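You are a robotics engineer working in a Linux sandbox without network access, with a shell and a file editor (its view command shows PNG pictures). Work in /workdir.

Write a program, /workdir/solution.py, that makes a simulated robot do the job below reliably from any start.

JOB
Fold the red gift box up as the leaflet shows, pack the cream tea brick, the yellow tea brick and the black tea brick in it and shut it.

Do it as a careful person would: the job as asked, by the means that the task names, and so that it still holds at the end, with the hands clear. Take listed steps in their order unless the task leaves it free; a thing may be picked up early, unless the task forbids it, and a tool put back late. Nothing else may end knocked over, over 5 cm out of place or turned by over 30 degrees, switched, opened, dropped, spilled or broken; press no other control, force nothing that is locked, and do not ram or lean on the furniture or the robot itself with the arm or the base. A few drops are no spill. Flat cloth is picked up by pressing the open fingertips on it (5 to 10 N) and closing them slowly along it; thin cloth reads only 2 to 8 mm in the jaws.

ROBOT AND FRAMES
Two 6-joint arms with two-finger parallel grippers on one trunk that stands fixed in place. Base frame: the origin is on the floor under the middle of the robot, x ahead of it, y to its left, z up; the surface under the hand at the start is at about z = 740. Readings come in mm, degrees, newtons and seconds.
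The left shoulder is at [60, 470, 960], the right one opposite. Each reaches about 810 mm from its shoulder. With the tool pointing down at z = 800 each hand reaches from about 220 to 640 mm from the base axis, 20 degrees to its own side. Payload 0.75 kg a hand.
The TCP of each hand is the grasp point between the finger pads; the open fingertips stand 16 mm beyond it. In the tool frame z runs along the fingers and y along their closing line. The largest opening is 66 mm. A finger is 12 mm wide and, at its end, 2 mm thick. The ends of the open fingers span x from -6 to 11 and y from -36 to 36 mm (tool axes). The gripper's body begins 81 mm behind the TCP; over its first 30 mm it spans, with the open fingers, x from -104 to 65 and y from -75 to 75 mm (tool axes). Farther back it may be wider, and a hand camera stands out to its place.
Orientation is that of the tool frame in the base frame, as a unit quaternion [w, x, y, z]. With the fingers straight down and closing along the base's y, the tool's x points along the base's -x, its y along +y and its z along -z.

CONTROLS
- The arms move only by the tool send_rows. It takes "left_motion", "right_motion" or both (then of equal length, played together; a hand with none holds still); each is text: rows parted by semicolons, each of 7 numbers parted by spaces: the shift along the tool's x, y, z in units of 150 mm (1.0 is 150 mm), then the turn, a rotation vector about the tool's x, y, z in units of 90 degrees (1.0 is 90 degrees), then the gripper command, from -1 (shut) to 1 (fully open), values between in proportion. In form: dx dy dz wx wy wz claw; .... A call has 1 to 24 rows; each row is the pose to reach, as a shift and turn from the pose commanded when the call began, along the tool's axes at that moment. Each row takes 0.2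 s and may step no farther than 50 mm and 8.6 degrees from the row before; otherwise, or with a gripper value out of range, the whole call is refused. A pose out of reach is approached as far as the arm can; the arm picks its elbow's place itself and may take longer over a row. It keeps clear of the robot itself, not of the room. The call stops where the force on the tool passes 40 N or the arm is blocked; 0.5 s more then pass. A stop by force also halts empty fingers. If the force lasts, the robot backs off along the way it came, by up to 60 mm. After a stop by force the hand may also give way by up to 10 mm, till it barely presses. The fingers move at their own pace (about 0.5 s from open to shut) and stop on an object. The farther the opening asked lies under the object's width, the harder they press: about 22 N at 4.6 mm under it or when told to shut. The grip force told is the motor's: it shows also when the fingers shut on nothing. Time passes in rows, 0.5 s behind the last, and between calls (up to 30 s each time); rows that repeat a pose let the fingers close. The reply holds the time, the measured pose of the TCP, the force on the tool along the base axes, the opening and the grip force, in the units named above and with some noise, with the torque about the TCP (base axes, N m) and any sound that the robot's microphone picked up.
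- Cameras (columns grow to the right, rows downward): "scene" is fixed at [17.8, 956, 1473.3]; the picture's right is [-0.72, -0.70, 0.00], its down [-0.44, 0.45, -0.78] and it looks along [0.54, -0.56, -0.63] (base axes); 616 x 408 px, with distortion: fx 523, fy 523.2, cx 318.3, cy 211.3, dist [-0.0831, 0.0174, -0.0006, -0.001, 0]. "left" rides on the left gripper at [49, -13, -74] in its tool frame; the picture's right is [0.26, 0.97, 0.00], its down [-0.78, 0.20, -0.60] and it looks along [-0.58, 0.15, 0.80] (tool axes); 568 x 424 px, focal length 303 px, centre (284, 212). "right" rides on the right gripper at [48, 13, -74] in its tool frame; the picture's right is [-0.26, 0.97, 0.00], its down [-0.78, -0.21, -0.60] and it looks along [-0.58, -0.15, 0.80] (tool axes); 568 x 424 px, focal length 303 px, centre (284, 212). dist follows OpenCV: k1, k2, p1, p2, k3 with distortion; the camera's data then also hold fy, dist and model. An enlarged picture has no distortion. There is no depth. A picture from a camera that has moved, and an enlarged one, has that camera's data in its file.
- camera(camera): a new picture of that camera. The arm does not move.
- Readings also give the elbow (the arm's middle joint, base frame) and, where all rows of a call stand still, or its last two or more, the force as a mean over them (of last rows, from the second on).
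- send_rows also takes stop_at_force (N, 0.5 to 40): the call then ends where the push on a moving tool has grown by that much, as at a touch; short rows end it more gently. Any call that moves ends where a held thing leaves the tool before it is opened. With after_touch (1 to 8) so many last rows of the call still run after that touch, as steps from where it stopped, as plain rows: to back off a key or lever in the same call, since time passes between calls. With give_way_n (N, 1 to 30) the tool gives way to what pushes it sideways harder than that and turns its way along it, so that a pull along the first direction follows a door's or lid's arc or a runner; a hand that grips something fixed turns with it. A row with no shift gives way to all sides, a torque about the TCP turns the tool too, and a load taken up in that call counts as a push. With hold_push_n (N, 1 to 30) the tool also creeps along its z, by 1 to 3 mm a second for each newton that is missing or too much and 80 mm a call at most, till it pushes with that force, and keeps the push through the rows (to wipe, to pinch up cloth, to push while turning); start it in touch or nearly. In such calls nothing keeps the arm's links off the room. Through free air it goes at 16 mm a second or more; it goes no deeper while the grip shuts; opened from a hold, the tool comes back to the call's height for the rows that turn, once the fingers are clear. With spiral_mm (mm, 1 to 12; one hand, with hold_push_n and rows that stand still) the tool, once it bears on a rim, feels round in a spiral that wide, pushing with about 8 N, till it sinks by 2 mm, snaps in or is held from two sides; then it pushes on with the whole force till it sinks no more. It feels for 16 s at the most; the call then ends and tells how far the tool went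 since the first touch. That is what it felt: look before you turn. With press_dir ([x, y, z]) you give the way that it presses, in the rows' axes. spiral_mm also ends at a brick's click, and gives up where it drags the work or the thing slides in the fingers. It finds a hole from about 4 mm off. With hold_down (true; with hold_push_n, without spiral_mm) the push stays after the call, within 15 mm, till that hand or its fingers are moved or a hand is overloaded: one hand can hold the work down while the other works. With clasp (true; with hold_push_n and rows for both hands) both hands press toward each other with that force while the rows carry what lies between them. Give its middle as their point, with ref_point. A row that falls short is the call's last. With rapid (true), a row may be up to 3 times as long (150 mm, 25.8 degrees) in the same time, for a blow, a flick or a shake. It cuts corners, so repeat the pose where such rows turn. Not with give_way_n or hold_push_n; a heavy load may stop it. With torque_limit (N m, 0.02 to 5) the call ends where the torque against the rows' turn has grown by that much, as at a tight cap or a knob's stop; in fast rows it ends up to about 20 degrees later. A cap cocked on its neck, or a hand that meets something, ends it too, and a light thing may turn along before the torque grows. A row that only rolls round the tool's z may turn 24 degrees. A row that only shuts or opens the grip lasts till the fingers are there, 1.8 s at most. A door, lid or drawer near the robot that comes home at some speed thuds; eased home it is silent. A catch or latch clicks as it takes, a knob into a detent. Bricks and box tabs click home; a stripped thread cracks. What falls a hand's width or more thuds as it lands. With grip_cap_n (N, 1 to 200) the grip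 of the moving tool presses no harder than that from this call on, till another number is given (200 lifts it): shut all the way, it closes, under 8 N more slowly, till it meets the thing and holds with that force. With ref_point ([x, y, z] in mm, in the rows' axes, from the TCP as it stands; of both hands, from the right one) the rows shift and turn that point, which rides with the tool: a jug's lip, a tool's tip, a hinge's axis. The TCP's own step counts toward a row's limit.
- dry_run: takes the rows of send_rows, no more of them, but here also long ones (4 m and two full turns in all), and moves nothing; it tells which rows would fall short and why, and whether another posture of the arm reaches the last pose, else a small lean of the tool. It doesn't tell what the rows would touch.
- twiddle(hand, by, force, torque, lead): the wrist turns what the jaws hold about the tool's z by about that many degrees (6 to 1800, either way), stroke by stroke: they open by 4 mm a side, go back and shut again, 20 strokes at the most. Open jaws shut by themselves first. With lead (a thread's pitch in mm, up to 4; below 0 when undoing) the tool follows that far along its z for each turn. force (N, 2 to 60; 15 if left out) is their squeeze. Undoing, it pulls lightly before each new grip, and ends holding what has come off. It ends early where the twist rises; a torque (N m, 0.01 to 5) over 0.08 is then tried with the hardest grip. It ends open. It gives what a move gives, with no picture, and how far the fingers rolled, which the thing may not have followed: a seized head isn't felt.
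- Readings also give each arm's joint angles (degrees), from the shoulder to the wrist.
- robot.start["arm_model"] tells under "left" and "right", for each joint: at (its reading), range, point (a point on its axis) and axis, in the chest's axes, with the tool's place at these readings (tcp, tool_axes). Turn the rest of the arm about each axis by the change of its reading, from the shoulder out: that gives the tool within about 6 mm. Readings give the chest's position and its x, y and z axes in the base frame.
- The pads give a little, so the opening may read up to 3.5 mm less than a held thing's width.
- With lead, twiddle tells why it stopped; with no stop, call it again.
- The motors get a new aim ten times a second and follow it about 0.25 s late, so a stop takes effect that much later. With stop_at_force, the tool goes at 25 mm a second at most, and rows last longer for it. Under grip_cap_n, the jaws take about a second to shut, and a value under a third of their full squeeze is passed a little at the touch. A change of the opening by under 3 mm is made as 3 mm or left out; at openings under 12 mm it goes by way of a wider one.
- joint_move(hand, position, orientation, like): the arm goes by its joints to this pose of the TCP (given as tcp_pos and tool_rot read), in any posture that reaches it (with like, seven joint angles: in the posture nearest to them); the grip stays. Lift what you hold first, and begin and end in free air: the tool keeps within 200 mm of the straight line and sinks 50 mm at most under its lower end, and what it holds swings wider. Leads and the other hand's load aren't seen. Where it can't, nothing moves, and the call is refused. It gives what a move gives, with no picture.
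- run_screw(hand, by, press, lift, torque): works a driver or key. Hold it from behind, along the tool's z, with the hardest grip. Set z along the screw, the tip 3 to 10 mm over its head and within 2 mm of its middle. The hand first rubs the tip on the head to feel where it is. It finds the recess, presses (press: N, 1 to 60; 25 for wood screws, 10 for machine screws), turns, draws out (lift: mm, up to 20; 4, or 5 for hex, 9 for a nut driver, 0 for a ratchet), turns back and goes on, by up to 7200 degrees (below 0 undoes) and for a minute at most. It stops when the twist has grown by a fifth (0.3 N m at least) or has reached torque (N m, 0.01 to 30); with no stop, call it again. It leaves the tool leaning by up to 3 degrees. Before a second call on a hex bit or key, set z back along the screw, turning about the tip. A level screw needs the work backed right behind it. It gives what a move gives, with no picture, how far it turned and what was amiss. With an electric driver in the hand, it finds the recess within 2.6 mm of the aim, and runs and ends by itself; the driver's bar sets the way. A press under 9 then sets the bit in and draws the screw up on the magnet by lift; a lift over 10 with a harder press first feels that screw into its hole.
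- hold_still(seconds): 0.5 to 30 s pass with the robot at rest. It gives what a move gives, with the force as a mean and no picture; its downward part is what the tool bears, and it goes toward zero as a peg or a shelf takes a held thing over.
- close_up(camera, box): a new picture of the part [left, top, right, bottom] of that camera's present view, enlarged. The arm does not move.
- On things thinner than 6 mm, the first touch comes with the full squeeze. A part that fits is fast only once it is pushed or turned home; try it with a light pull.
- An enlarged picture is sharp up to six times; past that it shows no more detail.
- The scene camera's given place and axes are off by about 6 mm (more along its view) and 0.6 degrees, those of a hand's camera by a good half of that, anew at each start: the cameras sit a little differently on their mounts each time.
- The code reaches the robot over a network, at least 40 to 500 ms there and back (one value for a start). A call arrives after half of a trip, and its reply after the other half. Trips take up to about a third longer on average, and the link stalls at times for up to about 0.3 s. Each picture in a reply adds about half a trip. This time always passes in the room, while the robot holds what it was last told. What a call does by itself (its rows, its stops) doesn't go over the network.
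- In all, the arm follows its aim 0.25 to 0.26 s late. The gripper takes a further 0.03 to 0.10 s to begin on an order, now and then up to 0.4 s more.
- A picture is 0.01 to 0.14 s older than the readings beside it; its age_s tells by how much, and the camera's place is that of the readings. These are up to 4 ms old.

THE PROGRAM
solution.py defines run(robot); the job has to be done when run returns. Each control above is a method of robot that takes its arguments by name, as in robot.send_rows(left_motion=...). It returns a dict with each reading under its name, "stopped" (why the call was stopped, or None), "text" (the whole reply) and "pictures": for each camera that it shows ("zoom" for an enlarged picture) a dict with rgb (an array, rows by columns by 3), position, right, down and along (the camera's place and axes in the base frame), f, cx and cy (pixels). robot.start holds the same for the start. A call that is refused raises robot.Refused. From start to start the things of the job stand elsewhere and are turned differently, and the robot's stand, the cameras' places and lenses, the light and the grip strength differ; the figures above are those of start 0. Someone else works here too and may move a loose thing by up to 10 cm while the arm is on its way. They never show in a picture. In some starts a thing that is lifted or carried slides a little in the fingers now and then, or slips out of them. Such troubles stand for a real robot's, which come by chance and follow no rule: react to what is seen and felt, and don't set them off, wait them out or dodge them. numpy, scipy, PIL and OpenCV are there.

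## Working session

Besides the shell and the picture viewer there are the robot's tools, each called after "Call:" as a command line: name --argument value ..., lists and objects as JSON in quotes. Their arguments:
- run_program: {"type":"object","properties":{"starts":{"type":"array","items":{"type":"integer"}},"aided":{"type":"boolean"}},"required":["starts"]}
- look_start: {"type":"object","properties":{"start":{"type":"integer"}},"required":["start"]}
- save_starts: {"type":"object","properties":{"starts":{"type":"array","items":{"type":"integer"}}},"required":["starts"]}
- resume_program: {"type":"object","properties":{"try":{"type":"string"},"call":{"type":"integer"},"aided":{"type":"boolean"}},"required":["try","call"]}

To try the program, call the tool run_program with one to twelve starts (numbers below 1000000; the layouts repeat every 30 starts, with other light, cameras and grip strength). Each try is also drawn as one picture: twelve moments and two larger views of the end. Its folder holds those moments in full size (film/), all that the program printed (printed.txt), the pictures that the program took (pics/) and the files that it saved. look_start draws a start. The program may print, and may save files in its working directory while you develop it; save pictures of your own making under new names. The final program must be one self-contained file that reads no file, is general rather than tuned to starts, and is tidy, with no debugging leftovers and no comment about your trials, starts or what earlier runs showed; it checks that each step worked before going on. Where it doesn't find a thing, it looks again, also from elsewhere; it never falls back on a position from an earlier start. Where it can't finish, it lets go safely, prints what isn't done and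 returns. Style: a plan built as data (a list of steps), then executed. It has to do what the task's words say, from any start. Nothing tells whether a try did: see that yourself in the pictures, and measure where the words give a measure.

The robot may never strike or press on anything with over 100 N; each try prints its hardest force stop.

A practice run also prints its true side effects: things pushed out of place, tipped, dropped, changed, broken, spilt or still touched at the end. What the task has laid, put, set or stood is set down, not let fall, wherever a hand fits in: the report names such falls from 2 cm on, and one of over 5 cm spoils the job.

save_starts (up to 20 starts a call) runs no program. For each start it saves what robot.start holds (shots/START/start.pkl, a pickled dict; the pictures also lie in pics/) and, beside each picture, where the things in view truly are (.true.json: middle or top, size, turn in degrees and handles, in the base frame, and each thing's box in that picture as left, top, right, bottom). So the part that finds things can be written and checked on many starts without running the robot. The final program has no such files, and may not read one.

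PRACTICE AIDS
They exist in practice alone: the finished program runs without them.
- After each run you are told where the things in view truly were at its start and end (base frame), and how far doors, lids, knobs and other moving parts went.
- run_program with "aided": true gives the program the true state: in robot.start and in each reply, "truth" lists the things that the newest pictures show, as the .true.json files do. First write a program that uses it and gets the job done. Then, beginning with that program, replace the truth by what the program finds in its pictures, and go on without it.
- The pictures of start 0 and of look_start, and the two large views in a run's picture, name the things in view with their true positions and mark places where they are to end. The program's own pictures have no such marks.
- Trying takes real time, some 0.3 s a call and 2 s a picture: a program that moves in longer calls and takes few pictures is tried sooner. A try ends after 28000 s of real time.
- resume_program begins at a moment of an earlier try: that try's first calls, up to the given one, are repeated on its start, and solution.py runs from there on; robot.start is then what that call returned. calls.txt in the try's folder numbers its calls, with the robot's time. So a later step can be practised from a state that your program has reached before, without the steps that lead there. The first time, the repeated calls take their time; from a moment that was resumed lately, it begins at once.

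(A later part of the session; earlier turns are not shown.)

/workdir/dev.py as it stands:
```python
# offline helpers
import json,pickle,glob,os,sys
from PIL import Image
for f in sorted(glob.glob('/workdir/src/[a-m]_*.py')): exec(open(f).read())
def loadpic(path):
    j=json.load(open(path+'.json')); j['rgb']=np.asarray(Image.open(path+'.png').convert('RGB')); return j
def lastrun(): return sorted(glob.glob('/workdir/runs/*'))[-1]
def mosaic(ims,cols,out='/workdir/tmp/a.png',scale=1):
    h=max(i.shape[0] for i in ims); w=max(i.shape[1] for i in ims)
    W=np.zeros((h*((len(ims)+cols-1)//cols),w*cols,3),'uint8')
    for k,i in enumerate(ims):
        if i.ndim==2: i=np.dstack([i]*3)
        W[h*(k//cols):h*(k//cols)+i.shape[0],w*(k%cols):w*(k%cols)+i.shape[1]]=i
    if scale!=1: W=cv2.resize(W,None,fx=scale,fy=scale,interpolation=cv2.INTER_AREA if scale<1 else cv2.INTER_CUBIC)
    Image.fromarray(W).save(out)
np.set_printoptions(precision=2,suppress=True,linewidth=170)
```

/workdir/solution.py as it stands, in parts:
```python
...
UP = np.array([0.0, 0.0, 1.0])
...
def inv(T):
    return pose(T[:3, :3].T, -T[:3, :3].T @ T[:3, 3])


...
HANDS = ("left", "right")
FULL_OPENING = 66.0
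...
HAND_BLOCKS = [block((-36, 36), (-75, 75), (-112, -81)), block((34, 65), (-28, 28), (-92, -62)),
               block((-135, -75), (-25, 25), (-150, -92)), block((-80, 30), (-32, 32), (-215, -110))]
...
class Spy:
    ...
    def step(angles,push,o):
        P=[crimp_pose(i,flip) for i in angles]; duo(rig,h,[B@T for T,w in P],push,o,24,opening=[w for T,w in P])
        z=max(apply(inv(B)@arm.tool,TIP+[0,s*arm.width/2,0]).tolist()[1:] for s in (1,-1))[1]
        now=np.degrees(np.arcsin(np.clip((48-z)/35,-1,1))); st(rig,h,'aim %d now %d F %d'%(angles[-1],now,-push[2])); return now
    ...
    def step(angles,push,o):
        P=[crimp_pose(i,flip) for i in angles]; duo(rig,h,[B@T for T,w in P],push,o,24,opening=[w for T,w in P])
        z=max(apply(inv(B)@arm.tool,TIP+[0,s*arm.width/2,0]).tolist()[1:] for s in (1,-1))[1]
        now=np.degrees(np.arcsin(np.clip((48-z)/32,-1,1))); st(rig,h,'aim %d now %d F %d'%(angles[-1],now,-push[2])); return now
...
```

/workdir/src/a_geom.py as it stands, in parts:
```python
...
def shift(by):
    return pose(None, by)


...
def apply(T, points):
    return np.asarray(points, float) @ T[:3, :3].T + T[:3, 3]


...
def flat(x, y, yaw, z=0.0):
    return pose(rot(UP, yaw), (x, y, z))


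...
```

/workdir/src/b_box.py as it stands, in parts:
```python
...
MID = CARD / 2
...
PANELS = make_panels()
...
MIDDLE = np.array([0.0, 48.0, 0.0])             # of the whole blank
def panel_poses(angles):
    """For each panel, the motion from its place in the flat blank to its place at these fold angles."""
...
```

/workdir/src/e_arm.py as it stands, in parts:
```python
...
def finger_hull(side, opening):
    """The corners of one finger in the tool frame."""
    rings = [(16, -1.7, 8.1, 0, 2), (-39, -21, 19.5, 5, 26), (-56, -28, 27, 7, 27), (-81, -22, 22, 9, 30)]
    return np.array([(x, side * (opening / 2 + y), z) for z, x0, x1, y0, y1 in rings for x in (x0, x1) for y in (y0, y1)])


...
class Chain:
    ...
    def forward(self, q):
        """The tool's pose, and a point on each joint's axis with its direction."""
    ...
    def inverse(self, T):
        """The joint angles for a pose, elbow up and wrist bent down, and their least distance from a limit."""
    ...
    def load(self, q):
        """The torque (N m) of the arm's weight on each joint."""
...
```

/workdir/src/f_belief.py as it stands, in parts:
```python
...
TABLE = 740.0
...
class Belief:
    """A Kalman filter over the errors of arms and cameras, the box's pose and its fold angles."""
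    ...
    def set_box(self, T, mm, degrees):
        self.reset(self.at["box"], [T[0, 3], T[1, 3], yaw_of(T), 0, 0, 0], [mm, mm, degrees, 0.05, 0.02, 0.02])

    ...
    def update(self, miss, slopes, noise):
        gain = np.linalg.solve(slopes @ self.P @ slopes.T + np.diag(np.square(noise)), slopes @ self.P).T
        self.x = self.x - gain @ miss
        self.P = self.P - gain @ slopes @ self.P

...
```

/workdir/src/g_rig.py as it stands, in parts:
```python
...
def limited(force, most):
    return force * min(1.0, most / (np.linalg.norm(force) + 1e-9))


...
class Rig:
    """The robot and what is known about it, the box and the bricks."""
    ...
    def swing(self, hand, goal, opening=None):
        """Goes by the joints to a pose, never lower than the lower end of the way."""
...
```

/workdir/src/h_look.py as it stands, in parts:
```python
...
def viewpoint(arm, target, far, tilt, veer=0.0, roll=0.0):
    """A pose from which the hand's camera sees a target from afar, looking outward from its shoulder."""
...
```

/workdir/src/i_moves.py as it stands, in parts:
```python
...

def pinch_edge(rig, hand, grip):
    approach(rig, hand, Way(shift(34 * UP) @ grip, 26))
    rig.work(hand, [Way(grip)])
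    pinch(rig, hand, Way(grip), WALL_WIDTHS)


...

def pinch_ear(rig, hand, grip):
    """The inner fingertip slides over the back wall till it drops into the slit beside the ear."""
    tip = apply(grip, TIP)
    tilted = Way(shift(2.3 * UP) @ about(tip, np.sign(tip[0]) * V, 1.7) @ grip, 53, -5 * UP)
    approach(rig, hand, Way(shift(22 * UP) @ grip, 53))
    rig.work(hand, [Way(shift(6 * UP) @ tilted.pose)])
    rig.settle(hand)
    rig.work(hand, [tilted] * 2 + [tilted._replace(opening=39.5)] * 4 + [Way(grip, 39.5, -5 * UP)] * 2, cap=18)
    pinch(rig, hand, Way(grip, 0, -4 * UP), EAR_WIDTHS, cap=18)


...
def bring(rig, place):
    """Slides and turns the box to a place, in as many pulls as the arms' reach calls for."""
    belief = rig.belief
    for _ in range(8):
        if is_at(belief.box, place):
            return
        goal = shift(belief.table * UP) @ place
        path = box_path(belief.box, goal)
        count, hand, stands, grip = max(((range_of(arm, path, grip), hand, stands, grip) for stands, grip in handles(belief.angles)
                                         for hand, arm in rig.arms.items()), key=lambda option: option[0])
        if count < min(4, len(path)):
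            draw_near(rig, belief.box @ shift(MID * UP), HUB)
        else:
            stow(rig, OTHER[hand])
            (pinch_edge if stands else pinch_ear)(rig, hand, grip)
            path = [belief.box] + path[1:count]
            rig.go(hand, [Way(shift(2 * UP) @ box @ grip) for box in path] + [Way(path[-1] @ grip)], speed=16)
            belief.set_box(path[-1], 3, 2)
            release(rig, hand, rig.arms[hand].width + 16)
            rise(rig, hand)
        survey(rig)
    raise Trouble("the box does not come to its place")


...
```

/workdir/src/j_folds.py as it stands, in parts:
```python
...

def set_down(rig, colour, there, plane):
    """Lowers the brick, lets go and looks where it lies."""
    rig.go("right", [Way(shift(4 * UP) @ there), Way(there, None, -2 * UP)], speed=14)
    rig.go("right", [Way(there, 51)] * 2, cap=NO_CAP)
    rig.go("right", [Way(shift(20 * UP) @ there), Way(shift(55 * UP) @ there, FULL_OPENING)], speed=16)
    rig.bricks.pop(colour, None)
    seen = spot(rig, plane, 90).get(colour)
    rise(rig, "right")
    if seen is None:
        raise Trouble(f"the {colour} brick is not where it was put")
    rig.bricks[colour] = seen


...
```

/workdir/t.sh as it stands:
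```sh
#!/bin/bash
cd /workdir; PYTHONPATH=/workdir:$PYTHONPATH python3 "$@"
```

```bash
cd /workdir && cat old/n_exp.py | tail -c +29001; ls old/src1; tail -40 old/x_2.py
```

```text
s(i)),np.sin(np.radians(i)); v=np.interp(i,[0,50],[-65.5,-63])
    inner=np.array([v+np.interp(i,[-40,0],[4,7])+r*c+1.5*s,np.interp(i,[-40,0],[51,46.5])-r*s+1.5*c])
    zo=np.interp(i,[-45,0,20,45,90],[33,32,29,23,15.5])
    F=np.interp(i,[-40,0,15,50,80],[0,5,10,8,4]); push=np.array([0,np.interp(i,[-40,0,20],[6,3,0]),-F])
    return (*two_tips(u,np.array([v,min(zo,inner[1])]),inner,flip),push)
def crimp4(rig,h,F=8):
    be=rig.belief; o=other(h); arm=rig.arms[h]; B=be.box; v=B[:3,1]; flip=np.sign((inv(B)@arm.tool)[1,1])
    o_=np.array([-65.5,33.]); P=lambda w,l: (*two_tips(0,o_,o_+w*np.array([np.cos(l),np.sin(l)]),flip),np.array([0,6.,0]))
    e=follow(rig,h,[P(64,.8),P(64,.9),P(64,1.02),P(56,1.03),P(50,1.03),P(50,1.03)],o,chunk=3,tag='over')
    e=follow(rig,h,[crimp_pose(i,flip) for i in range(-42,25,6)],o,chunk=3,extra=e)
    snap(rig,'half',(0,-60,20),110); unhold(rig,o,70); save(rig,'half')
    e=follow(rig,h,[crimp_pose(i,flip) for i in range(30,70,7)],None,chunk=2,extra=e)
    T=B@crimp_pose(75,flip)[0]; rig.go(h,T,T,T,T,opening=0,push=-4*UP); st(rig,h,'shut'); snap(rig,'shut',(0,-60,20),110); save(rig,'shut')
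    if arm.width>20: return
    rig.go(h,T,T,opening=30); st(rig,h,'open'); rig.go(h,lift(T,80)); st(rig,h,'away'); snap(rig,'away',(0,-60,20),110)
def crimp5(rig,h):
    be=rig.belief; arm=rig.arms[h]; B=be.box; v=B[:3,1]; flip=np.sign((inv(B)@arm.tool)[1,1])
    e=follow(rig,h,[crimp_pose(i,flip,r=r) for i,r in ((25,33),(32,35),(39,36),(46,37),(53,38),(60,39))],None,chunk=2,tries=2,extra=-3*UP)
    P=lambda zo,zi,w: (*two_tips(0,np.array([-63,zo]),np.array([-63+w,zi]),flip),np.array([0,0,-4.]))
    e=follow(rig,h,[P(9,7,25),P(8,4,25)],None,chunk=2,tries=2); save(rig,'low')
    T=B@P(8,4,25)[0]; rig.go(h,T,T,T,opening=0,push=-4*UP); st(rig,h,'shut')
    for zo,zi,w in ((6,5,18),(4,6,16),(7,6,14),(4,5,12)):
        T=B@P(zo,zi,w)[0]; rig.go(h,T,T,opening=0,push=-2*UP); st(rig,h,'roll')
    snap(rig,'shut',(0,-60,20),110); save(rig,'shut')
    if arm.width>14: return
    rig.go(h,T,T,opening=30); st(rig,h,'open'); rig.go(h,lift(T,80)); st(rig,h,'away'); snap(rig,'away',(0,-60,20),110); save(rig,'away')
def anchor(rig,h):
    arm=rig.arms[h]; T=lift(arm.chain.forward(arm.q)[0],15); x,y,z,w=Rotation.from_matrix(T[:3,:3]).as_quat()
    rig.note(rig.robot.joint_move(hand=h,position=T[:3,3].tolist(),orientation=[w,x,y,z])); arm.aim=T; arm.sent=arm.q.copy(); arm.way=np.zeros(6)
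def crack2(rig,h,name,along,f=20,cap=9,a=17,w=58):
    be=rig.belief; P=PANELS[name]; p=P.pivot+along*P.axis+(P.length+5-w)*P.out
    Tb=about(p,P.axis,-2.7)@bpose(rig,h,P.out,0,P.out,p+.5*UP,w,-P.out)
    T=hover(rig,h,Tb,w); B=be.box; inner=apply(B,p+MID*UP); u=B[:3,:3]@P.out
    rig.go(h,lift(T,5)); rig.go(h,T,T,push=[-f/2*UP,-f*.8*UP]); rig.go(h,T,T,T,T,T,opening=0,push=-f*.8*UP,cap=cap); st(rig,h,'closed')
    Q=about(inner,np.cross(UP,u),-a)@T
    rig.go(h,Q,push=-f*UP-4*u,speed=10); st(rig,h,'rocked')
    Q=lift(Q,3); rig.go(h,Q,Q,Q,opening=66,cap=200); rig.go(h,pose(None,-20*Q[:3,2]+30*UP)@Q); st(rig,h,'rest')
def sweep3(rig,h,name,top,r,along=0,lean=35,w=24,M=150,o=None):
    be=rig.belief; P=PANELS[name]; a0=be.angles[name]; an=dict(be.angles)
    flip=pick_flip(rig,h,lambda s:[sweep_poses(an,name,along,r,lean,w,s)[0](a) for a in (0,top)])
    arc,nrm=sweep_poses(an,name,along,r,lean,w,flip)
    T=hover(rig,h,arc(0,P.length-r+9),w); B=be.box; rig.go(h,T); rig.go(h,B@arc(0),speed=6); st(rig,h,'under')
    s=np.r_[np.arange(6,top,8.),top]
    follow(rig,h,[(arc(a),w,nrm(a)*M/r*np.clip((a-a0)/(13+.7*a0),0,1)) for a in s],o,chunk=5,within=2,tries=2)
    s=np.arange(top,.58*(top-13)-12,-10)
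    rig.go(h,*[B@arc(a) for a in s],speed=12); rig.go(h,B@pose(None,15*P.out+50*UP)@arc(s[-1]),speed=16); st(rig,h,'rest')
def sweep4(rig,h,name,top,r,spots,azs,along=0,lean=35,w=24,M=150,flatten=('lid',)):
    be=rig.belief; P=PANELS[name]; an=dict(be.angles); o=other(h); an.update({f:0 for f in flatten}); a0=an[name]
    flip=pick_flip(rig,h,lambda s:[sweep_poses(an,name,along,r,lean,w,s)[0](a) for a in (0,top)])
    arc,nrm=sweep_poses(an,name,along,r,lean,w,flip)
    T=hover(rig,h,arc(0,P.length-r+12),w,up=25); B=be.box; rig.go(h,T); rig.go(h,B@arc(0),speed=6); st(rig,h,'under')
    c=find_hold(rig.arms[o].chain,be.box,spots,[(arc(a),w) for a in np.linspace(0,top,6)],box_cloud(dict(an,**{name:top}),('floor','back','lid')),azs=azs,leans=(25,35,42))[0]
    hold2(rig,o,*c[1:5],f=24); st(rig,h,'held')
    s=np.r_[np.arange(6,top,8.),top]
    follow(rig,h,[(arc(a),w,nrm(a)*M/r*np.clip((a-a0)/(13+.7*a0),0,1)) for a in s],o,chunk=5,within=2,tries=2)
    s=np.arange(top,.58*(top-13)-12,-10)
    rig.go(h,*[B@arc(a) for a in s],speed=12); rig.go(h,B@pose(None,15*P.out+50*UP)@arc(s[-1]),speed=16); unhold(rig,o); st(rig,h,'rest')
def travel(rig,h,T,opening=None,high=110):
    arm=rig.arms[h]; now=rig.belief.tool(h,arm.sent); z=rig.belief.table+high
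    def up(A):
        A=lift(A,max(z-apply(A,TIP)[2],0)); ax=np.cross(UP,arm.chain.shoulder-A[:3,3])
        for k in range(8):
            if arm.chain.inverse(A)[1]>4: break
            A=about(apply(A,TIP),ax,2)@A
        return A
    if apply(now,TIP)[2]<z-1: rig.go(h,up(now),speed=20)
    rig.swing(h,up(T),opening=opening); rig.go(h,T,speed=16)
def lid_pose(back,lid,flip,s=100,lean=40,w=64,u=0,off=0):
    M=panel_poses({'back':back,'lid':lid})['lid']; p=apply(M,(u,106.5+s,-off)); p[2]=max(p[2],1.5)
    R=posture(np.eye(4),(0,1),lean,(0,flip)); return at(R,p,finger(R,np.array([0,1.,0]),w)),w,M[:3,2]
def back_up(rig,h,top=22):
    be=rig.belief; o=other(h); an=dict(be.angles)
    path=lambda f:[lid_pose(a,min(a/3,8),f,s=np.interp(a,[0,60],[104,95])) for a in range(0,91,6)]+[lid_pose(90,l,f,s=95) for l in np.linspace(12,top,3)]
    flip=pick_flip(rig,h,lambda f:[p[0] for p in path(f)]); P=path(flip)
    c=find_hold(rig.arms[o].chain,be.box,[(0,v,1) for v in (-10,)],[p[:2] for p in P[::4]],np.vstack([box_cloud(an,('floor',)),box_cloud(dict(an,back=90,lid=top),('floor',))]),azs=(250,270,290),leans=(30,35))[0]
    hold2(rig,o,*c[1:5],f=20)
    T=hover(rig,h,pose(None,(0,26,0))@P[0][0],64,up=25); B=be.box; rig.go(h,T); rig.go(h,B@P[0][0],speed=6); st(rig,h,'under')
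    follow(rig,h,[(T,w,3*n) for T,w,n in P],o,chunk=5,within=3,tries=2); snap(rig,'up',(0,60,60),200)
    rig.go(h,*[B@p[0] for p in P[:5:-1]],speed=16); rig.go(h,B@pose(None,(0,35,0))@P[6][0]); unhold(rig,o); st(rig,h,'rest')
def back_up(rig,h,top=22):
    be=rig.belief; o=other(h); an=dict(be.angles); b0=max(an['back'],0); l0=an['lid']
    path=lambda f:[lid_pose(a,l0+min((a-b0)/3,8),f,s=np.interp(a,[b0,60],[100,92])) for a in np.linspace(b0,90,14)]+[lid_pose(90,l,f,s=92) for l in np.linspace(l0+12,top,3)]
    flip=pick_flip(rig,h,lambda f:[p[0] for p in path(f)]); P=path(flip)
    c=find_hold(rig.arms[o].chain,be.box,[(0,v,1) for v in (-10,)],[p[:2] for p in P[::4]],np.vstack([box_cloud(an,('floor',)),box_cloud(dict(an,back=90,lid=top),('floor',))]),azs=(250,270,290),leans=(30,35))[0]
    hold2(rig,o,*c[1:5],f=20)
    T=hover(rig,h,pose(None,(0,30,0))@P[0][0],64,up=25); B=be.box; rig.go(h,T); rig.go(h,B@P[0][0],speed=6); st(rig,h,'under')
    follow(rig,h,[(T,w,3*n) for T,w,n in P],o,chunk=3,within=4,tries=1); snap(rig,'up',(0,60,60),200)
    rig.go(h,*[B@p[0] for p in P[:3:-1]],speed=16); rig.go(h,B@pose(None,(0,35,0))@P[4][0]); unhold(rig,o); st(rig,h,'rest')
def tip2(rig,h,name,along,presses,pre=12):
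    be=rig.belief; ch=rig.arms[h].chain; o=other(h); first=True
    C=PANELS[presses[0][0]]
    def T0(f):
        T=wall_pose(be,name,along,flip=f,depth=18); return about(apply(T,TIP),C.axis,pre)@T
    f=pick_flip(rig,h,lambda f:[T0(f),about(C.pivot,C.axis,-30)@T0(f)]); Tb=T0(f)
    T=hover(rig,h,Tb,26,up=32); rig.go(h,T); rig.go(h,T,T,opening=0,cap=200); B=be.box
    for crease,a,spot,az in presses:
        C=PANELS[crease]; M=lambda s: about(C.pivot,C.axis,-a*s)
        c=find_hold(rig.arms[o].chain,B,[spot],[(M(s)@Tb,4) for s in (0,.5,1)],np.vstack([apply(M(s),box_cloud(be.angles,('front','top','inner') if az<0 else ('back','lid','flap'))) for s in (0,1)]),azs=[az-30,az,az+30])[0]
        hold2(rig,o,*c[1:5],f=22,high=110 if first else 12); first=False
        for s in (.4,.7,1): rig.go(h,B@M(s-.15)@Tb,B@M(s)@Tb,push=-4*UP); st(rig,h,'tipped')
        rig.go(h,B@M(.5)@Tb,T); unhold(rig,o,14)
    unhold(rig,o,50); rig.go(h,T,T,opening=22); rig.go(h,pose(None,-40*T[:3,2])@T); st(rig,h,'rest')
def squeeze_pose(an,name,a,flip,r=30,depth=18):
    P=PANELS[name]; S=PANELS[P.parent]; ps=panel_poses(dict(an,**{name:a})); p=P.pivot+(20.1-depth)*S.out
    W=apply(ps[name],p+r*P.out); O=apply(ps[P.parent],p-r*P.out); half=np.radians(180-a)/2
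    R=axes(-ps[P.parent][:3,:3]@S.out,flip*(O-W)); return at(R,(W+O)/2),min(np.linalg.norm(O-W)+3*np.cos(half)+14*np.sin(half),66)
def flatten_ear(rig,h,name,top=172):
    be=rig.belief; an=dict(be.angles); a0=an[name]; o=other(h)
    flip=pick_flip(rig,h,lambda f:[squeeze_pose(an,name,a,f)[0] for a in (a0-8,top)]); P=[squeeze_pose(an,name,a,flip) for a in np.linspace(a0-8,top,9)]
    c=find_hold(rig.arms[o].chain,be.box,[(0,-10,1)],P[::2],box_cloud(an,('floor',)),azs=range(0,360,30),leans=(25,35))[0]; hold2(rig,o,*c[1:5],f=20)
    T=hover(rig,h,P[0][0],66,up=35); B=be.box; rig.go(h,T); st(rig,h,'down')
    for part in (P[:3],P[3:6],P[6:]): rig.go(h,*[B@T for T,w in part],opening=[w for T,w in part],speed=24); st(rig,h,'sq')
    T=B@P[-1][0]; rig.go(h,T,T,opening=0); st(rig,h,'shut')
    rig.go(h,*[B@T for T,w in P[::-1]],opening=[w+3 for T,w in P[::-1]],speed=30); rig.go(h,lift(B@P[0][0],50)); unhold(rig,o); st(rig,h,'rest')
def squeeze_pose(an,name,a,flip,r=28,depth=17,gap=0):
    P=PANELS[name]; S=PANELS[P.parent]; ps=panel_poses(dict(an,**{name:a})); p=P.pivot+(20.1-depth)*S.out; half=np.radians(180-a)/2; off=(1.5+8*np.sin(half)+gap)*UP
    W=apply(ps[name],p+r*P.out-off); O=apply(ps[P.parent],p-r*P.out-off)
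    R=axes(-ps[P.parent][:3,:3]@S.out,flip*(O-W)); return at(R,(W+O)/2),min(np.linalg.norm(O-W),66)
def flatten_ear(rig,h,name,top=170):
    be=rig.belief; an=dict(be.angles); a0=an[name]; o=other(h); s=np.sign(PANELS[name].pivot[0])
    flip=pick_flip(rig,h,lambda f:[squeeze_pose(an,name,a,f)[0] for a in (a0,top)]); P=[squeeze_pose(an,name,a0,flip,gap=5)]+[squeeze_pose(an,name,a,flip) for a in np.linspace(a0,top,8)]
    c=find_hold(rig.arms[o].chain,be.box,[(-s*u,-10,1) for u in (50,65)],P[::2],box_cloud(an,('floor',)),azs=range(0,360,30),leans=(15,25,35))[0]
    if c[5]<12: raise Trouble('gap')
    hold2(rig,o,*c[1:5],f=20)
    T=hover(rig,h,P[0][0],P[0][1],up=35); B=be.box; rig.go(h,T); st(rig,h,'down')
    for part in (P[1:4],P[4:7],P[7:]): rig.go(h,*[B@T for T,w in part],opening=[w for T,w in part],speed=24); st(rig,h,'sq')
    T=B@P[-1][0]; rig.go(h,T,T,opening=0); st(rig,h,'shut')
    rig.go(h,*[B@T for T,w in P[::-1]],opening=[w+3 for T,w in P[::-1]],speed=30); rig.go(h,lift(B@P[0][0],50)); unhold(rig,o); st(rig,h,'rest')
def pack(rig,h,Bk,u):
    be=rig.belief; ch=rig.arms[h].chain; arm=rig.arms[h]
    G=lambda f: at(axes(-UP,(f,0,0)),np.array([0,0,8.]))
    def sc(T): q,r=ch.inverse(T); return min(r,20)-abs(q[5])/20
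    f=max((1,-1),key=lambda f: sc(Bk@G(f))); T=Bk@G(f)
    travel(rig,h,lift(T,20),opening=60); rig.go(h,T); rig.settle(h); rig.go(h,T,T,opening=0,cap=15); print('w',arm.width)
    f=max((1,-1),key=lambda f: G(f)[1,0]); Tb=pose(None,(u,3,3))@G(f)
    T=hover(rig,h,Tb,0,up=55); rig.go(h,lift(T,4),speed=14); rig.go(h,T,push=-2*UP); st(rig,h,'set'); rig.go(h,T,T,opening=50); rig.go(h,lift(T,60))
def shut_path(flip,u,b0,l0):
    P=[lid_pose(a,l0+12*(a-b0)/(90-b0),flip,s=np.interp(a,[b0,70],[100,92]),u=u) for a in np.linspace(b0,90,10)]
    Q=[lid_pose(90,l,flip,s=np.interp(l,[25,55],[92,76]),w=np.interp(l,[50,65],[64,0]),u=u) for l in np.arange(25,81,5)]
    return P,Q
def shut(rig,h):
    be=rig.belief; o=other(h); an=dict(be.angles)
    flip=pick_flip(rig,h,lambda f:[p[0] for p in sum(shut_path(f,20,an['back'],an['lid']),[])]); P,Q=shut_path(flip,20,an['back'],an['lid'])
    fo=pick_flip(rig,o,lambda f:[hold_pose((-15,-50.5,47),270,40,90+90*f)]); H=hold_pose((-15,-50.5,47),270,40,90+90*fo)
    print('gap',min(hand_gap(T,w,H,0) for T,w,n in Q))
    T=hover(rig,o,H,0,up=12); rig.go(o,T,T,push=[-8*UP,-15*UP]); st(rig,o,'horn')
    T=hover(rig,h,pose(None,(0,28,-5))@P[0][0],64,up=15,high=150); B=be.box; rig.go(h,T); rig.go(h,B@P[0][0],speed=6); st(rig,h,'under')
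    def push(path):
        rig.go(h,*[B@T for T,w,n in path],opening=[w for T,w,n in path],push=[B[:3,:3]@n*3 for T,w,n in path]); st(rig,h)
    push(P[:5]); push(P[5:])
    for k in range(0,len(Q),2): push(Q[k:k+2])
    st(rig,o); snap(rig,'in',(0,-20,40),130); save(rig,'in')
def horn(rig,o,u=-15,v=-51.5):
    fo=pick_flip(rig,o,lambda f:[hold_pose((u,v,47.5),270,40,90+90*f)]); H=hold_pose((u,v,47.5),270,40,90+90*fo)
    T=hover(rig,o,H,0,up=12); rig.go(o,T,T,push=[-7*UP,-13*UP]); st(rig,o,'horn'); return H
def back_up(rig,h,top=20):
    be=rig.belief; o=other(h); an=dict(be.angles); b0=max(an['back'],0); l0=an['lid']
    path=lambda f:[lid_pose(a,l0+min((a-b0)/2,12),f,s=np.interp(a,[b0,60],[103,92]),u=20) for a in np.linspace(b0,90,14)]+[lid_pose(90,top,f,s=92,u=20)]
    flip=pick_flip(rig,h,lambda f:[p[0] for p in path(f)]); P=path(flip)
    horn(rig,o)
    T=hover(rig,h,pose(None,(0,26,0))@P[0][0],64,up=25); B=be.box; rig.go(h,T); rig.go(h,B@P[0][0],speed=6); st(rig,h,'under')
    for part in (P[:7],P[7:]): rig.go(h,*[B@T for T,w,n in part],push=[B[:3,:3]@n*3 for T,w,n in part]); st(rig,h)
    rig.go(h,*[B@p[0] for p in P[:1:-1]],speed=16); T=B@P[2][0]; rig.go(h,pose(None,-75*T[:3,2])@T); unhold(rig,o); st(rig,h,'rest')
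def shut(rig,h):
    be=rig.belief; o=other(h); an=dict(be.angles)
    flip=pick_flip(rig,h,lambda f:[p[0] for p in sum(shut_path(f,25,an['back'],an['lid']),[])]); P,Q=shut_path(flip,25,an['back'],an['lid'])
    H=horn(rig,o,-20); print('gap',min(hand_gap(T,w,H,0) for T,w,n in Q))
    T0=pose(None,(0,4,-5))@P[0][0]; T=hover(rig,h,pose(None,-45*T0[:3,2])@T0,64,up=0,high=150); B=be.box; rig.go(h,B@T0); st(rig,h,'under')
    def push(path):
        rig.go(h,*[B@T for T,w,n in path],opening=[w for T,w,n in path],push=[B[:3,:3]@n*3 for T,w,n in path]); st(rig,h)
    push(P[:5]); push(P[5:]); save(rig,'upright')
    for k in range(0,len(Q),2):
        push(Q[k:k+2])
        if rig.robot.angles().get('lid',90)<25+5*k-12: break
    st(rig,o); snap(rig,'in',(0,-20,40),130); save(rig,'in')
def shut_path(flip,u,b0,l0):
    P=[lid_pose(a,l0+12*(a-b0)/(90-b0),flip,s=np.interp(a,[b0,70],[100,92]),u=u) for a in np.linspace(b0,90,10)]
    Q=[lid_pose(90,l,flip,s=np.interp(l,[25,55],[92,76]),w=np.interp(l,[55,70],[64,0]),u=u) for l in np.arange(25,81,5)]
    return P,Q
def back_up(rig,h,top=52):
    be=rig.belief; o=other(h); an=dict(be.angles); b0=max(an['back'],0); l0=an['lid']
    path=lambda f:[lid_pose(a,l0+min((a-b0)/2,12),f,s=np.interp(a,[b0,60],[103,92]),u=20,lean=np.interp(a,[0,40],[42,50])) for a in np.linspace(b0,90,14)]+[lid_pose(90,l,f,s=np.interp(l,[20,50],[92,84]),u=20,lean=50) for l in np.linspace(25,top,5)]
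    flip=pick_flip(rig,h,lambda f:[p[0] for p in path(f)]); P=path(flip)
    H=horn(rig,o); print('gap',min(hand_gap(T,w,H,0) for T,w,n in P))
    T=hover(rig,h,pose(None,(0,40,0))@P[0][0],64,up=25); B=be.box; rig.go(h,T); rig.go(h,B@P[0][0],speed=6); st(rig,h,'under')
    for part in (P[:7],P[7:14],P[14:]): rig.go(h,*[B@T for T,w,n in part],push=[B[:3,:3]@n*3 for T,w,n in part]); st(rig,h)
    rig.go(h,*[B@p[0] for p in P[:3:-1]],speed=16); T=B@P[4][0]; rig.go(h,pose(None,-75*T[:3,2])@T); unhold(rig,o); st(rig,h,'rest')
def vee_pose(back,lid,flip,u=20,w=60):
    s=np.interp(back+lid,[60,110,135,156,180],[85,66,55,50,50]); M=panel_poses({'back':back,'lid':lid})['lid']; p=apply(M,(u,106.5+s,-1.5))
    lean=50 if back+lid<125 else np.degrees(np.arccos(np.clip((64.5-p[1])/w,0.64,.93)))
    w=w if lean>22 else min(w,(64.5-p[1])/.93)
    R=posture(np.eye(4),(0,1),lean,(0,flip)); return at(R,p,finger(R,np.array([0,-1.,0]),w)),w,M[:3,2]
def tuck_pose(lid,flap,flip,r=27,u=-15,off=0):
    M=panel_poses({'back':90,'lid':lid,'flap':flap})['flap']; p=apply(M,(u,219.5+r,-1.5-off))
    return hold_pose(p,270,48,90+90*flip),0,M[:3,2]
def shut(rig,h,top=106):
    be=rig.belief; o=other(h); an=dict(be.angles); b0,l0=an['back'],an['lid']
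    path=lambda f:[vee_pose(a,l0+10*(a-b0)/(90-b0),f) for a in np.linspace(b0,90,9)]+[vee_pose(90,l,f) for l in np.linspace(l0+14,45,3)]
    flip=pick_flip(rig,h,lambda f:[p[0] for p in path(f)]+[vee_pose(90,90,f)[0]]); P=path(flip)
    H=horn(rig,o,-20); print('gap',min(hand_gap(T,w,H,0) for T,w,n in P))
    T0=pose(None,(0,14,-4))@P[0][0]; T=hover(rig,h,pose(None,(0,30,0))@T0,60,up=0,high=150); B=be.box; rig.go(h,B@T0); st(rig,h,'under')
    def push(path,f=4):
        rig.go(h,*[B@T for T,w,n in path],opening=[w for T,w,n in path],push=[B[:3,:3]@n*f for T,w,n in path]); st(rig,h)
    push(P[:5],2); push(P[5:9]); push(P[9:]); save(rig,'upright')
    T=be.tool(o,rig.arms[o].sent); rig.go(o,pose(None,B[:3,:3]@(0,-45,12))@T); st(rig,h,'alone')
    push([vee_pose(90,l,flip) for l in (50,55,59,63)]); snap(rig,'vee',(0,-20,40),130); sync(rig); save(rig,'vee')
    tuck(rig,h,flip,top)
def tuck(rig,h,flip,top):
    be=rig.belief; o=other(h); f0=be.angles['flap']; l=be.angles['lid']; B=be.box
    fo=pick_flip(rig,o,lambda f:[tuck_pose(l,a,f)[0] for a in (f0,top)])
    T=B@tuck_pose(l,f0,fo,off=16)[0]; rig.go(o,pose(None,B[:3,:3]@(0,-30,-5))@T,T); look(rig,o,True); B=be.box
    for part in np.array_split(np.linspace(f0,top,9),3):
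        Q=[tuck_pose(l,a,fo) for a in part]; rig.go(o,*[B@T for T,w,n in Q],push=[B[:3,:3]@n*(a-f0)/8 for a,(T,w,n) in zip(part,Q)]); st(rig,o,'flap')
    save(rig,'pushed')
    for part in np.array_split(np.linspace(l,78,7)[1:],3):
        V=[vee_pose(90,a,flip) for a in part]; Q=[tuck_pose(a,top-np.interp(a,[72,78],[0,4]),fo,r=np.interp(a,[70,78],[27,18])) for a in part]
        rig.play({h:rig.track(h,[B@T for T,w,n in V],opening=[w for T,w,n in V],push=[B[:3,:3]@(n*5+[0,-5,0]) for T,w,n in V],speed=999),o:rig.track(o,[B@T for T,w,n in Q],push=[B[:3,:3]@n*7 for T,w,n in Q],speed=999)}); st(rig,o,'down'); st(rig,h)
    snap(rig,'in',(0,-20,40),130); save(rig,'in')
    unhold(rig,o,70); st(rig,h,'alone')
    for a,f in ((84,8),(90,12),(92,18)):
        T,w,n=vee_pose(90,a,flip); rig.go(h,B@T,B@T,opening=w,push=-f*UP); st(rig,h,f)
    for z in (0,8,50): rig.go(h,pose(None,B[:3,:3]@(0,z/2,z))@B@T); st(rig,h,z)
    park(rig,o,200); park(rig,h,200); rig.robot.hold_still(seconds=5); snap(rig,'end',(0,-20,40),130)
def tuck2(rig,h,flip,top=109):
    be=rig.belief; o=other(h); A,O=rig.arms[h],rig.arms[o]
    B=be.box; R=B[:3,:3]
    T=be.tool(o,O.sent); rig.go(o,pose(None,R@(0,-45,12))@T)
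    V=[vee_pose(90,l,flip) for l in (50,55,60)]; rig.go(h,*[B@T for T,w,n in V],opening=[w for T,w,n in V],push=-6*UP); st(rig,h,'vee')
    f0=be.angles['flap']; l=57
    fo=pick_flip(rig,o,lambda f:[tuck_pose(l,a,f)[0] for a in (f0,top)])
    T=B@tuck_pose(l-4,f0,fo,off=20)[0]; rig.go(o,pose(None,R@(0,-30,-5))@T,T)
    eo=np.zeros(3); eh=np.zeros(3); slide=0
    steps=[(57,60),(58,75),(60,92),(61,top),(62,top),(65,top),(68,top),(71,top),(73.5,top-1),(76,top-3)]
    for l,a in steps:
        Tv,w,n=vee_pose(90,max(l,60),flip); Tq,_,m=tuck_pose(l,a,fo,r=np.interp(l,[70,76],[28,22]))
        F=9*np.clip((a-f0)/45,0,1); Bo=pose(None,R@(0,slide,0))@B
        rig.play({h:rig.track(h,[B@Tv],opening=w,push=R@([0,-F*.85,-3]+eh)),o:rig.track(o,[Bo@Tq],push=R@(m*F+eo))})
        lag=(apply(B@Tv,TIP)-A.tip)@R; low=max(apply(inv(B)@A.tool,TIP+[0,s*A.width/2,0])[1] for s in (1,-1))
        slide=low-63 if F>5 else 0
        lo=(apply(pose(None,R@(0,slide,0))@B@Tq,TIP)-O.tip)@R
        eh+=.5*R.T@rig.stiffness(h)@R@lag; eo+=.6*R.T@rig.stiffness(o)@R@lo
        st(rig,o,'%d %d lag %s %s slide %.1f e %s %s'%(l,a,lag[1:],lo[1:],slide,eh[1:],eo[1:]))
    snap(rig,'in',(0,-20,40),130); save(rig,'in')
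    unhold(rig,o,70); st(rig,h,'alone')
    for a,f in ((84,10),(90,15),(92,20)):
        T,w,n=vee_pose(90,a,flip); rig.go(h,B@T,B@T,opening=w,push=-f*UP); st(rig,h,f)
    for z in (0,8,50): rig.go(h,pose(None,B[:3,:3]@(0,z/2,z))@B@T); st(rig,h,z)
    park(rig,o,200); park(rig,h,200); rig.robot.hold_still(seconds=5); snap(rig,'end',(0,-20,40),130); save(rig,'end')
a_geom.py
b_box.py
c_view.py
d_fit.py
e_arm.py
f_belief.py
g_rig.py
n_dbg.py
n_exp.py
x_1.py
x_2.py
x_calib.py
x_fric.py
def run(robot):
    rig=load(robot,'055_start12/ck_611.pkl'); be=rig.belief
    snap(rig,'pre',(0,-20,40),130); B=sync(rig)
    tuck2(rig,'left',np.sign((inv(B)@rig.arms['left'].tool)[1,1]))
```

```bash
cd /workdir && python3 - <<'E'
import json
t=json.load(open('shots/3/pics/'+sorted(__import__('os').listdir('shots/3/pics'))[0])) if 0 else None
import glob
print(glob.glob('shots/3/*'),glob.glob('shots/3/pics/*'))
j=json.load(open(glob.glob('shots/3/pics/*scene*.true.json')[0]))
j=j if isinstance(j,list) else j.get('things',j)
for t in j:
    if 'box ' not in t['name']: print(t)
E
```

```text
['shots/3/start.pkl', 'shots/3/pics'] ['shots/3/pics/000_scene.png', 'shots/3/pics/000_left.json', 'shots/3/pics/000_left.png', 'shots/3/pics/000_scene.json', 'shots/3/pics/000_scene.true.json', 'shots/3/pics/000_right.true.json', 'shots/3/pics/000_right.png', 'shots/3/pics/000_left.true.json', 'shots/3/pics/000_right.json']
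{'name': 'red gift box', 'centre': [504.0, 251.0, 741.0], 'size': [203.0, 123.0, 3.0], 'yaw': 17.0, 'tilt': 0, 'foot_top_z': [740.0, 743.0], 'box': [313, 210, 417, 268]}
{'name': 'tea brick', 'centre': [593.0, -39.0, 749.0], 'size': [44.0, 76.0, 18.0], 'yaw': -112.0, 'tilt': 0, 'foot_top_z': [740.0, 758.0], 'box': [389, 156, 402, 171]}
{'name': 'tea brick', 'centre': [454.0, -132.0, 749.0], 'size': [44.0, 76.0, 18.0], 'yaw': -7.0, 'tilt': 0, 'foot_top_z': [740.0, 758.0], 'box': [452, 159, 482, 182]}
{'name': 'tea brick', 'centre': [353.0, -5.0, 749.0], 'size': [44.0, 76.0, 18.0], 'yaw': -152.0, 'tilt': 0, 'foot_top_z': [740.0, 758.0], 'box': [470, 196, 490, 222]}
```

```bash
cd /workdir && cat > tmp/fake.py <<'E'
from dev import *
import dev
from scipy.spatial import ConvexHull
G=dev.__dict__
def planes_of(h): return np.unique(ConvexHull(h).equations.round(4),axis=0)
def cloud_of(h,step=18):
    H=ConvexHull(h); E={tuple(sorted((a,b))) for s in H.simplices for a in s for b in s if a!=b}
    return np.vstack([np.linspace(h[a],h[b],int(np.linalg.norm(h[a]-h[b])/step)+2) for a,b in E])
BOXES=np.array([[(b.min(0)+b.max(0))/2,(b.max(0)-b.min(0))/2] for b in HAND_BLOCKS])
def sdf_body(q):
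    d=np.abs(q[...,None,:]-BOXES[:,0])-BOXES[:,1]; return (np.linalg.norm(np.maximum(d,0),axis=-1)+np.minimum(d.max(-1),0)).min(-1)
def sdf_fing(q,w):
    up=np.clip(16-q[...,2],0,97); y=np.abs(q[...,1])-w/2
    f=np.stack([np.maximum(-1.7-np.minimum(.35*up,26)-q[...,0],q[...,0]-8.1-np.minimum(.21*up,19))*.95,np.maximum(.09*up-y,(y-2-np.minimum(.43*up,26))*.92),np.maximum(q[...,2]-16,-81-q[...,2])],-1)
    return np.linalg.norm(np.maximum(f,0),axis=-1)+np.minimum(f.max(-1),0)
def sdf_hand(q,w): return np.minimum(sdf_body(q),sdf_fing(q,w))
_cc={}
def coarse(w):
    w=round(w/4)*4
    if w not in _cc: _cc[w]=np.unique((np.vstack([cloud_of(h,30) for h in [finger_hull(1,w),finger_hull(-1,w)]+HAND_BLOCKS])/4).round(0),axis=0)*4
    return _cc[w]
def panel_cloud(P,step=12):
    o=P.outline; e=np.vstack([np.linspace(o[k],o[(k+1)%len(o)],int(np.linalg.norm(o[k]-o[(k+1)%len(o)])/4)+2) for k in range(len(o))])
    g=np.stack(np.meshgrid(np.arange(o[:,0].min(),o[:,0].max(),step),np.arange(o[:,1].min(),o[:,1].max(),step)),-1).reshape(-1,2)
    g=np.vstack([e,[p for p in g if cv2.pointPolygonTest(np.float32(o),tuple(map(float,p)),False)>0]]); return np.c_[g,np.full(len(g),MID)]
CLOUD={n:panel_cloud(P) for n,P in PANELS.items()}
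def box_cloud(angles,skip=()):
    ps=panel_poses(angles); return np.vstack([apply(ps[n],c) for n,c in CLOUD.items() if n not in skip])
def seg_dist(p,a,b):
    d=b-a; t=np.clip((p-a)@d/(d@d),0,1); return np.linalg.norm(p-a-t[:,None]*d,axis=1)
def arm_gap(ca,qa,wa,cb,qb,wb):
    Ta,pa,_=ca.forward(qa); Tb,pb,_=cb.forward(qb)
    if np.linalg.norm(Ta[:3,3]-Tb[:3,3])>600: return 200
    A=apply(Ta,coarse(wa)); B=apply(Tb,coarse(wb))
    g=min(sdf_hand(apply(inv(Ta),B),wa).min(),sdf_hand(apply(inv(Tb),A),wb).min())
    fa=np.linspace(pa[2],pa[3],8); 
    return min(g,seg_dist(A,pb[2],pb[3]).min()-35,seg_dist(B,pa[2],pa[3]).min()-35,seg_dist(fa,pb[2],pb[3]).min()-70)
def truth(n):
    j=json.load(open(f'/workdir/shots/{n}/pics/000_scene.true.json')); return j if isinstance(j,list) else j['things']
class Bot:
    def __init__(s,n): s.start=pickle.load(open(f'/workdir/shots/{n}/start.pkl','rb'))
STATS={}; NOW=['']; DETAIL=[True]; ROWS=[0]; PICS=[0]; MODE=['']
def stat(k,v): 
    d=STATS.setdefault(NOW[0],{}); 
    if v<d.get(k,1e9): d[k]=v
def play(rig,tracks,cap=None):
    count=max(map(len,tracks.values())); ROWS[0]+=count+3
    an=rig.belief.angles; ps=panel_poses(an); B=rig.belief.box
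    fn=[f.function for f in __import__('inspect').stack(0)[1:5]]; free='swing' in fn or 'travel' in fn or 'rise' in fn
    for k in range(count):
        for h,t in tracks.items():
            a=rig.arms[h]; q,w,p=t[min(k,len(t)-1)]; a.q=a.sent=q; a.opening=a.width=w
            T=a.chain.forward(q)[0]; stat('room '+h[0],a.chain.inverse(T)[1]); C=apply(T,HAND_CORNERS)
            stat('table',C[:,2].min()-TABLE)
            P=apply(T,coarse(w))
            stat('stand',np.maximum(P[:,0]-180,P[:,2]-840).min())
            stat('carton',np.maximum.reduce([600-P[:,0],P[:,1]+185,P[:,2]-890]).min())
            stat('leaflet',np.maximum.reduce([604-P[:,0],250-P[:,1],P[:,2]-1005]).min())
            if DETAIL[0] or free:
                for n,c in CLOUD.items():
                    if abs(ps[n][2,2]-1)<.02: continue
                    x=apply(inv(T)@B@ps[n],c); stat('body %s-%s'%(h[0],n),sdf_body(x).min()+20)
                    if free: stat('fing %s-%s'%(h[0],n),sdf_fing(x,w).min()+25)
        L,R=rig.arms['left'],rig.arms['right']
        stat('hands'+('' if not free else '(free)'),arm_gap(L.chain,L.q,L.width,R.chain,R.q,R.width))
Rig.play=play; Rig.anchor=lambda rig,h: None
def fsurvey(rig,folds=()):
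    for hand in HANDS: rig.swing(hand, viewpoint(rig.arms[hand], apply(rig.belief.box, MIDDLE + 20 * UP), 400, 42), FULL_OPENING)
    PICS[0]+=2
def fpic(*a,**k): PICS[0]+=1; return 1
def fspot(rig,plane,radius):
    PICS[0]+=1
    return {c:T for c,T in rig.true.items() if np.linalg.norm(T[:2,3]-plane[:2,3])<radius}
_sd=G['set_down']
def fset(rig,colour,there,plane): rig.true[colour]=plane; _sd(rig,colour,there,plane)
_dn=G['draw_near']
def fdraw(rig,top,toward):
    _dn(rig,top,toward); by=limited((toward-top[:3,3])*[1,1,0],130); LOG.append('draw')
    for c,T in rig.true.items():
        if np.linalg.norm(T[:2,3]-top[:2,3])<1: rig.true[c]=shift(by)@T; return
    rig.belief.set_box(shift(by)@rig.belief.box,1,1)
LOG=[]
def wrap_log(name):
    f=G[name]
    def g(rig,hand,*a,**k): LOG.append(name[6:]+'-'+hand[0]); return f(rig,hand,*a,**k)
    G[name]=g
wrap_log('pinch_ear'); wrap_log('pinch_edge')
G.update(survey=fsurvey,look=fpic,take_of_box=fpic,fit_box=lambda *a:1,check_grip=lambda *a:None,spot=fspot,set_down=fset,draw_near=fdraw,find_box=fpic)
Belief.see_fingers=lambda *a:1; Belief.forget_=Belief.forget
def fake(n,box=None,bricks=None):
    rig=Rig(Bot(n)); rig.adrift=set(); t=truth(n); b=[x for x in t if x['name']=='red gift box'][0]
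    rig.belief.forget=lambda:None
    rig.belief.set_box(flat(*b['centre'][:2],b['yaw']) if box is None else box,1,1)
    br=[flat(*x['centre'][:2],x['yaw'],TABLE) for x in t if x['name']=='tea brick'] if bricks is None else bricks
    while len(br)<3: br.append(flat(400,-250,0,TABLE))
    rig.true=dict(zip(COLOURS,br)); return rig
LIM={'room':4,'table':14,'stand':15,'carton':15,'leaflet':15,'body':28,'fing':28,'hands':18}
def report(name):
    d=STATS.get(name,{}); off={'body':20,'fing':25}
    return ' '.join('%s=%d;'%(k,v-off.get(k[:4],0)) for k,v in d.items() if v<[l for p,l in LIM.items() if k.startswith(p)][0])
def do(rig,step):
    NOW[0]=step.what; STATS.pop(step.what,0); LOG.clear(); r0=ROWS[0]; err=''
    try:
        if step.place is not None:
            NOW[0]='bring'; STATS.pop('bring',0); G['bring'](rig,step.place); 
            if LOG: err+=' BRING %s [%s]'%(LOG,report('bring')); LOG.clear()
            NOW[0]=step.what
        step.act(rig)
        if step.folds: fsurvey(rig)
    except Trouble as e: err+=' TROUBLE '+str(e)
    return '%s: %s %s %s'%(step.what,report(step.what),LOG or '',err),ROWS[0]-r0
E
cat > tmp/f1.py <<'E'
from fake import *
rig=fake(12)
for s in PLAN:
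    t,r=do(rig,s); print(r,t,flush=True)
print(ROWS,PICS)
E
time PYTHONPATH=tmp ./t.sh tmp/f1.py
```

```text
Traceback (most recent call last):
  File "/workdir/tmp/f1.py", line 1, in <module>
    from fake import *
  File "/workdir/tmp/fake.py", line 1, in <module>
    from dev import *
  File "/workdir/dev.py", line 4, in <module>
    for f in sorted(glob.glob('/workdir/src/[a-m]_*.py')): exec(open(f).read())
                                                           ~~~~^^^^^^^^^^^^^^^^
  File "<string>", line 10, in <module>
ModuleNotFoundError: No module named 'cv2'

real	0m0.107s
user	0m0.085s
sys	0m0.013s
```

```bash
cd /workdir && time ./t.sh tmp/f1.py
```

```text
Traceback (most recent call last):
  File "/workdir/tmp/f1.py", line 1, in <module>
    from fake import *
  File "/workdir/tmp/fake.py", line 26, in <module>
    CLOUD={n:panel_cloud(P) for n,P in PANELS.items()}
             ~~~~~~~~~~~^^^
  File "/workdir/tmp/fake.py", line 25, in panel_cloud
    g=np.vstack([e,[p for p in g if cv2.pointPolygonTest(np.float32(o),tuple(map(float,p)),False)>0]]); return np.c_[g,np.full(len(g),MID)]
ValueError: all the input array dimensions except for the concatenation axis must match exactly, but along dimension 1, the array at index 0 has size 2 and the array at index 1 has size 0

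real	0m0.572s
user	0m0.588s
sys	0m0.080s
```

```bash
cd /workdir && sed -i 's/g=np.vstack(\[e,\[p for p in g if cv2.pointPolygonTest(np.float32(o),tuple(map(float,p)),False)>0\]\])/g=np.vstack([e]+[p for p in g if cv2.pointPolygonTest(np.float32(o),tuple(map(float,p)),False)>0])/' tmp/fake.py && time ./t.sh tmp/f1.py
```

```text
229 find the blank:   
164 lay the cream brick aside:  ['draw'] 
77 lay the yellow brick aside:   
84 lay the black brick aside:   
494 calibrate the arms at the work place:    BRING ['ear-l', 'ear-l'] []
111 start the left side: room l=1; ['ear-l'] 
102 start the right side: room r=1; ['ear-r'] 
171 fold the left side up:   
171 fold the right side up:   
175 turn the left front ear in:  ['edge-l'] 
171 turn the left back ear in:  ['edge-l'] 
155 square the left back ear:   
176 turn the right front ear in:  ['edge-r'] 
171 turn the right back ear in:  ['edge-r'] 
155 square the right back ear:   
272 start the front wall:  ['edge-l']  BRING ['edge-l'] []
153 bend the inner wall: hands=14; body l-left back ear=3;  
289 lock the front wall: hands(free)=17; hands=14;  
297 start the lid:  ['edge-l']  BRING ['edge-l'] []
181 fold the left wing up: leaflet=-18; room r=3;  
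182 fold the right wing up: carton=-53; room l=3;  
308 fold the flap up:    BRING ['edge-l'] []
172 raise the back wall: fing r-front=2; fing r-top=0; fing r-inner=0; body l-flap=0;  
105 pack the cream brick:   
105 pack the yellow brick: carton=-34;  
103 pack the black brick:   
230 shut the lid: fing r-front=2; fing r-top=0; fing r-inner=0; body l-lid=-15; body l-flap=-22; body l-right wing=0;  
[5003] [127]
real	0m7.621s
user	0m7.736s
sys	0m0.048s
```

```bash
cd /workdir && python3 - <<'E'
s=open('tmp/fake.py').read()
s=s.replace("stat('room '+h[0],a.chain.inverse(T)[1]);","rm=np.r_[np.minimum(q-a.chain.range[:,0],a.chain.range[:,1]-q),q[2]-11.2-10,q[4]-8]; stat('room %s%d%s'%(h[0],rm.argmin(),'f' if free else ''),rm.min());")
s=s.replace("LIM={'room':4","LIM={'room':9")
open('tmp/fake.py','w').write(s)
E
cat >> tmp/f1.py <<'E'
print(rig.arms['left'].chain.range.tolist())
E
./t.sh tmp/f1.py
```

```text
229 find the blank: room r6f=7;  
164 lay the cream brick aside:  ['draw'] 
77 lay the yellow brick aside:   
84 lay the black brick aside:   
494 calibrate the arms at the work place:    BRING ['ear-l', 'ear-l'] [room l1=7;]
111 start the left side: room l1=1; ['ear-l'] 
102 start the right side: room r1=1; ['ear-r'] 
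171 fold the left side up:   
171 fold the right side up:   
175 turn the left front ear in:  ['edge-l'] 
171 turn the left back ear in:  ['edge-l'] 
155 square the left back ear:   
176 turn the right front ear in:  ['edge-r'] 
171 turn the right back ear in:  ['edge-r'] 
155 square the right back ear:   
272 start the front wall:  ['edge-l']  BRING ['edge-l'] []
153 bend the inner wall: hands=14; body l-left back ear=3;  
289 lock the front wall: hands(free)=17; hands=14; room r1=7;  
297 start the lid: room r1f=7; room r1=5; ['edge-l']  BRING ['edge-l'] []
181 fold the left wing up: leaflet=-18; room r1f=5; room r1=3;  
182 fold the right wing up: carton=-53; room l1f=5; room l1=3;  
308 fold the flap up:    BRING ['edge-l'] [room l1f=8; room l1=5; room l6f=6;]
172 raise the back wall: fing r-front=2; fing r-top=0; fing r-inner=0; body l-flap=0;  
105 pack the cream brick:   
105 pack the yellow brick: carton=-34;  
103 pack the black brick: room r6f=6;  
230 shut the lid: fing r-front=2; fing r-top=0; fing r-inner=0; body l-lid=-15; body l-flap=-22; body l-right wing=0;  
[5003] [127]
[[-175.0, 175.0], [-104.0, 70.0], [2.0, 178.0], [-175.0, 175.0], [-105.0, 126.0], [-175.0, 175.0]]
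```

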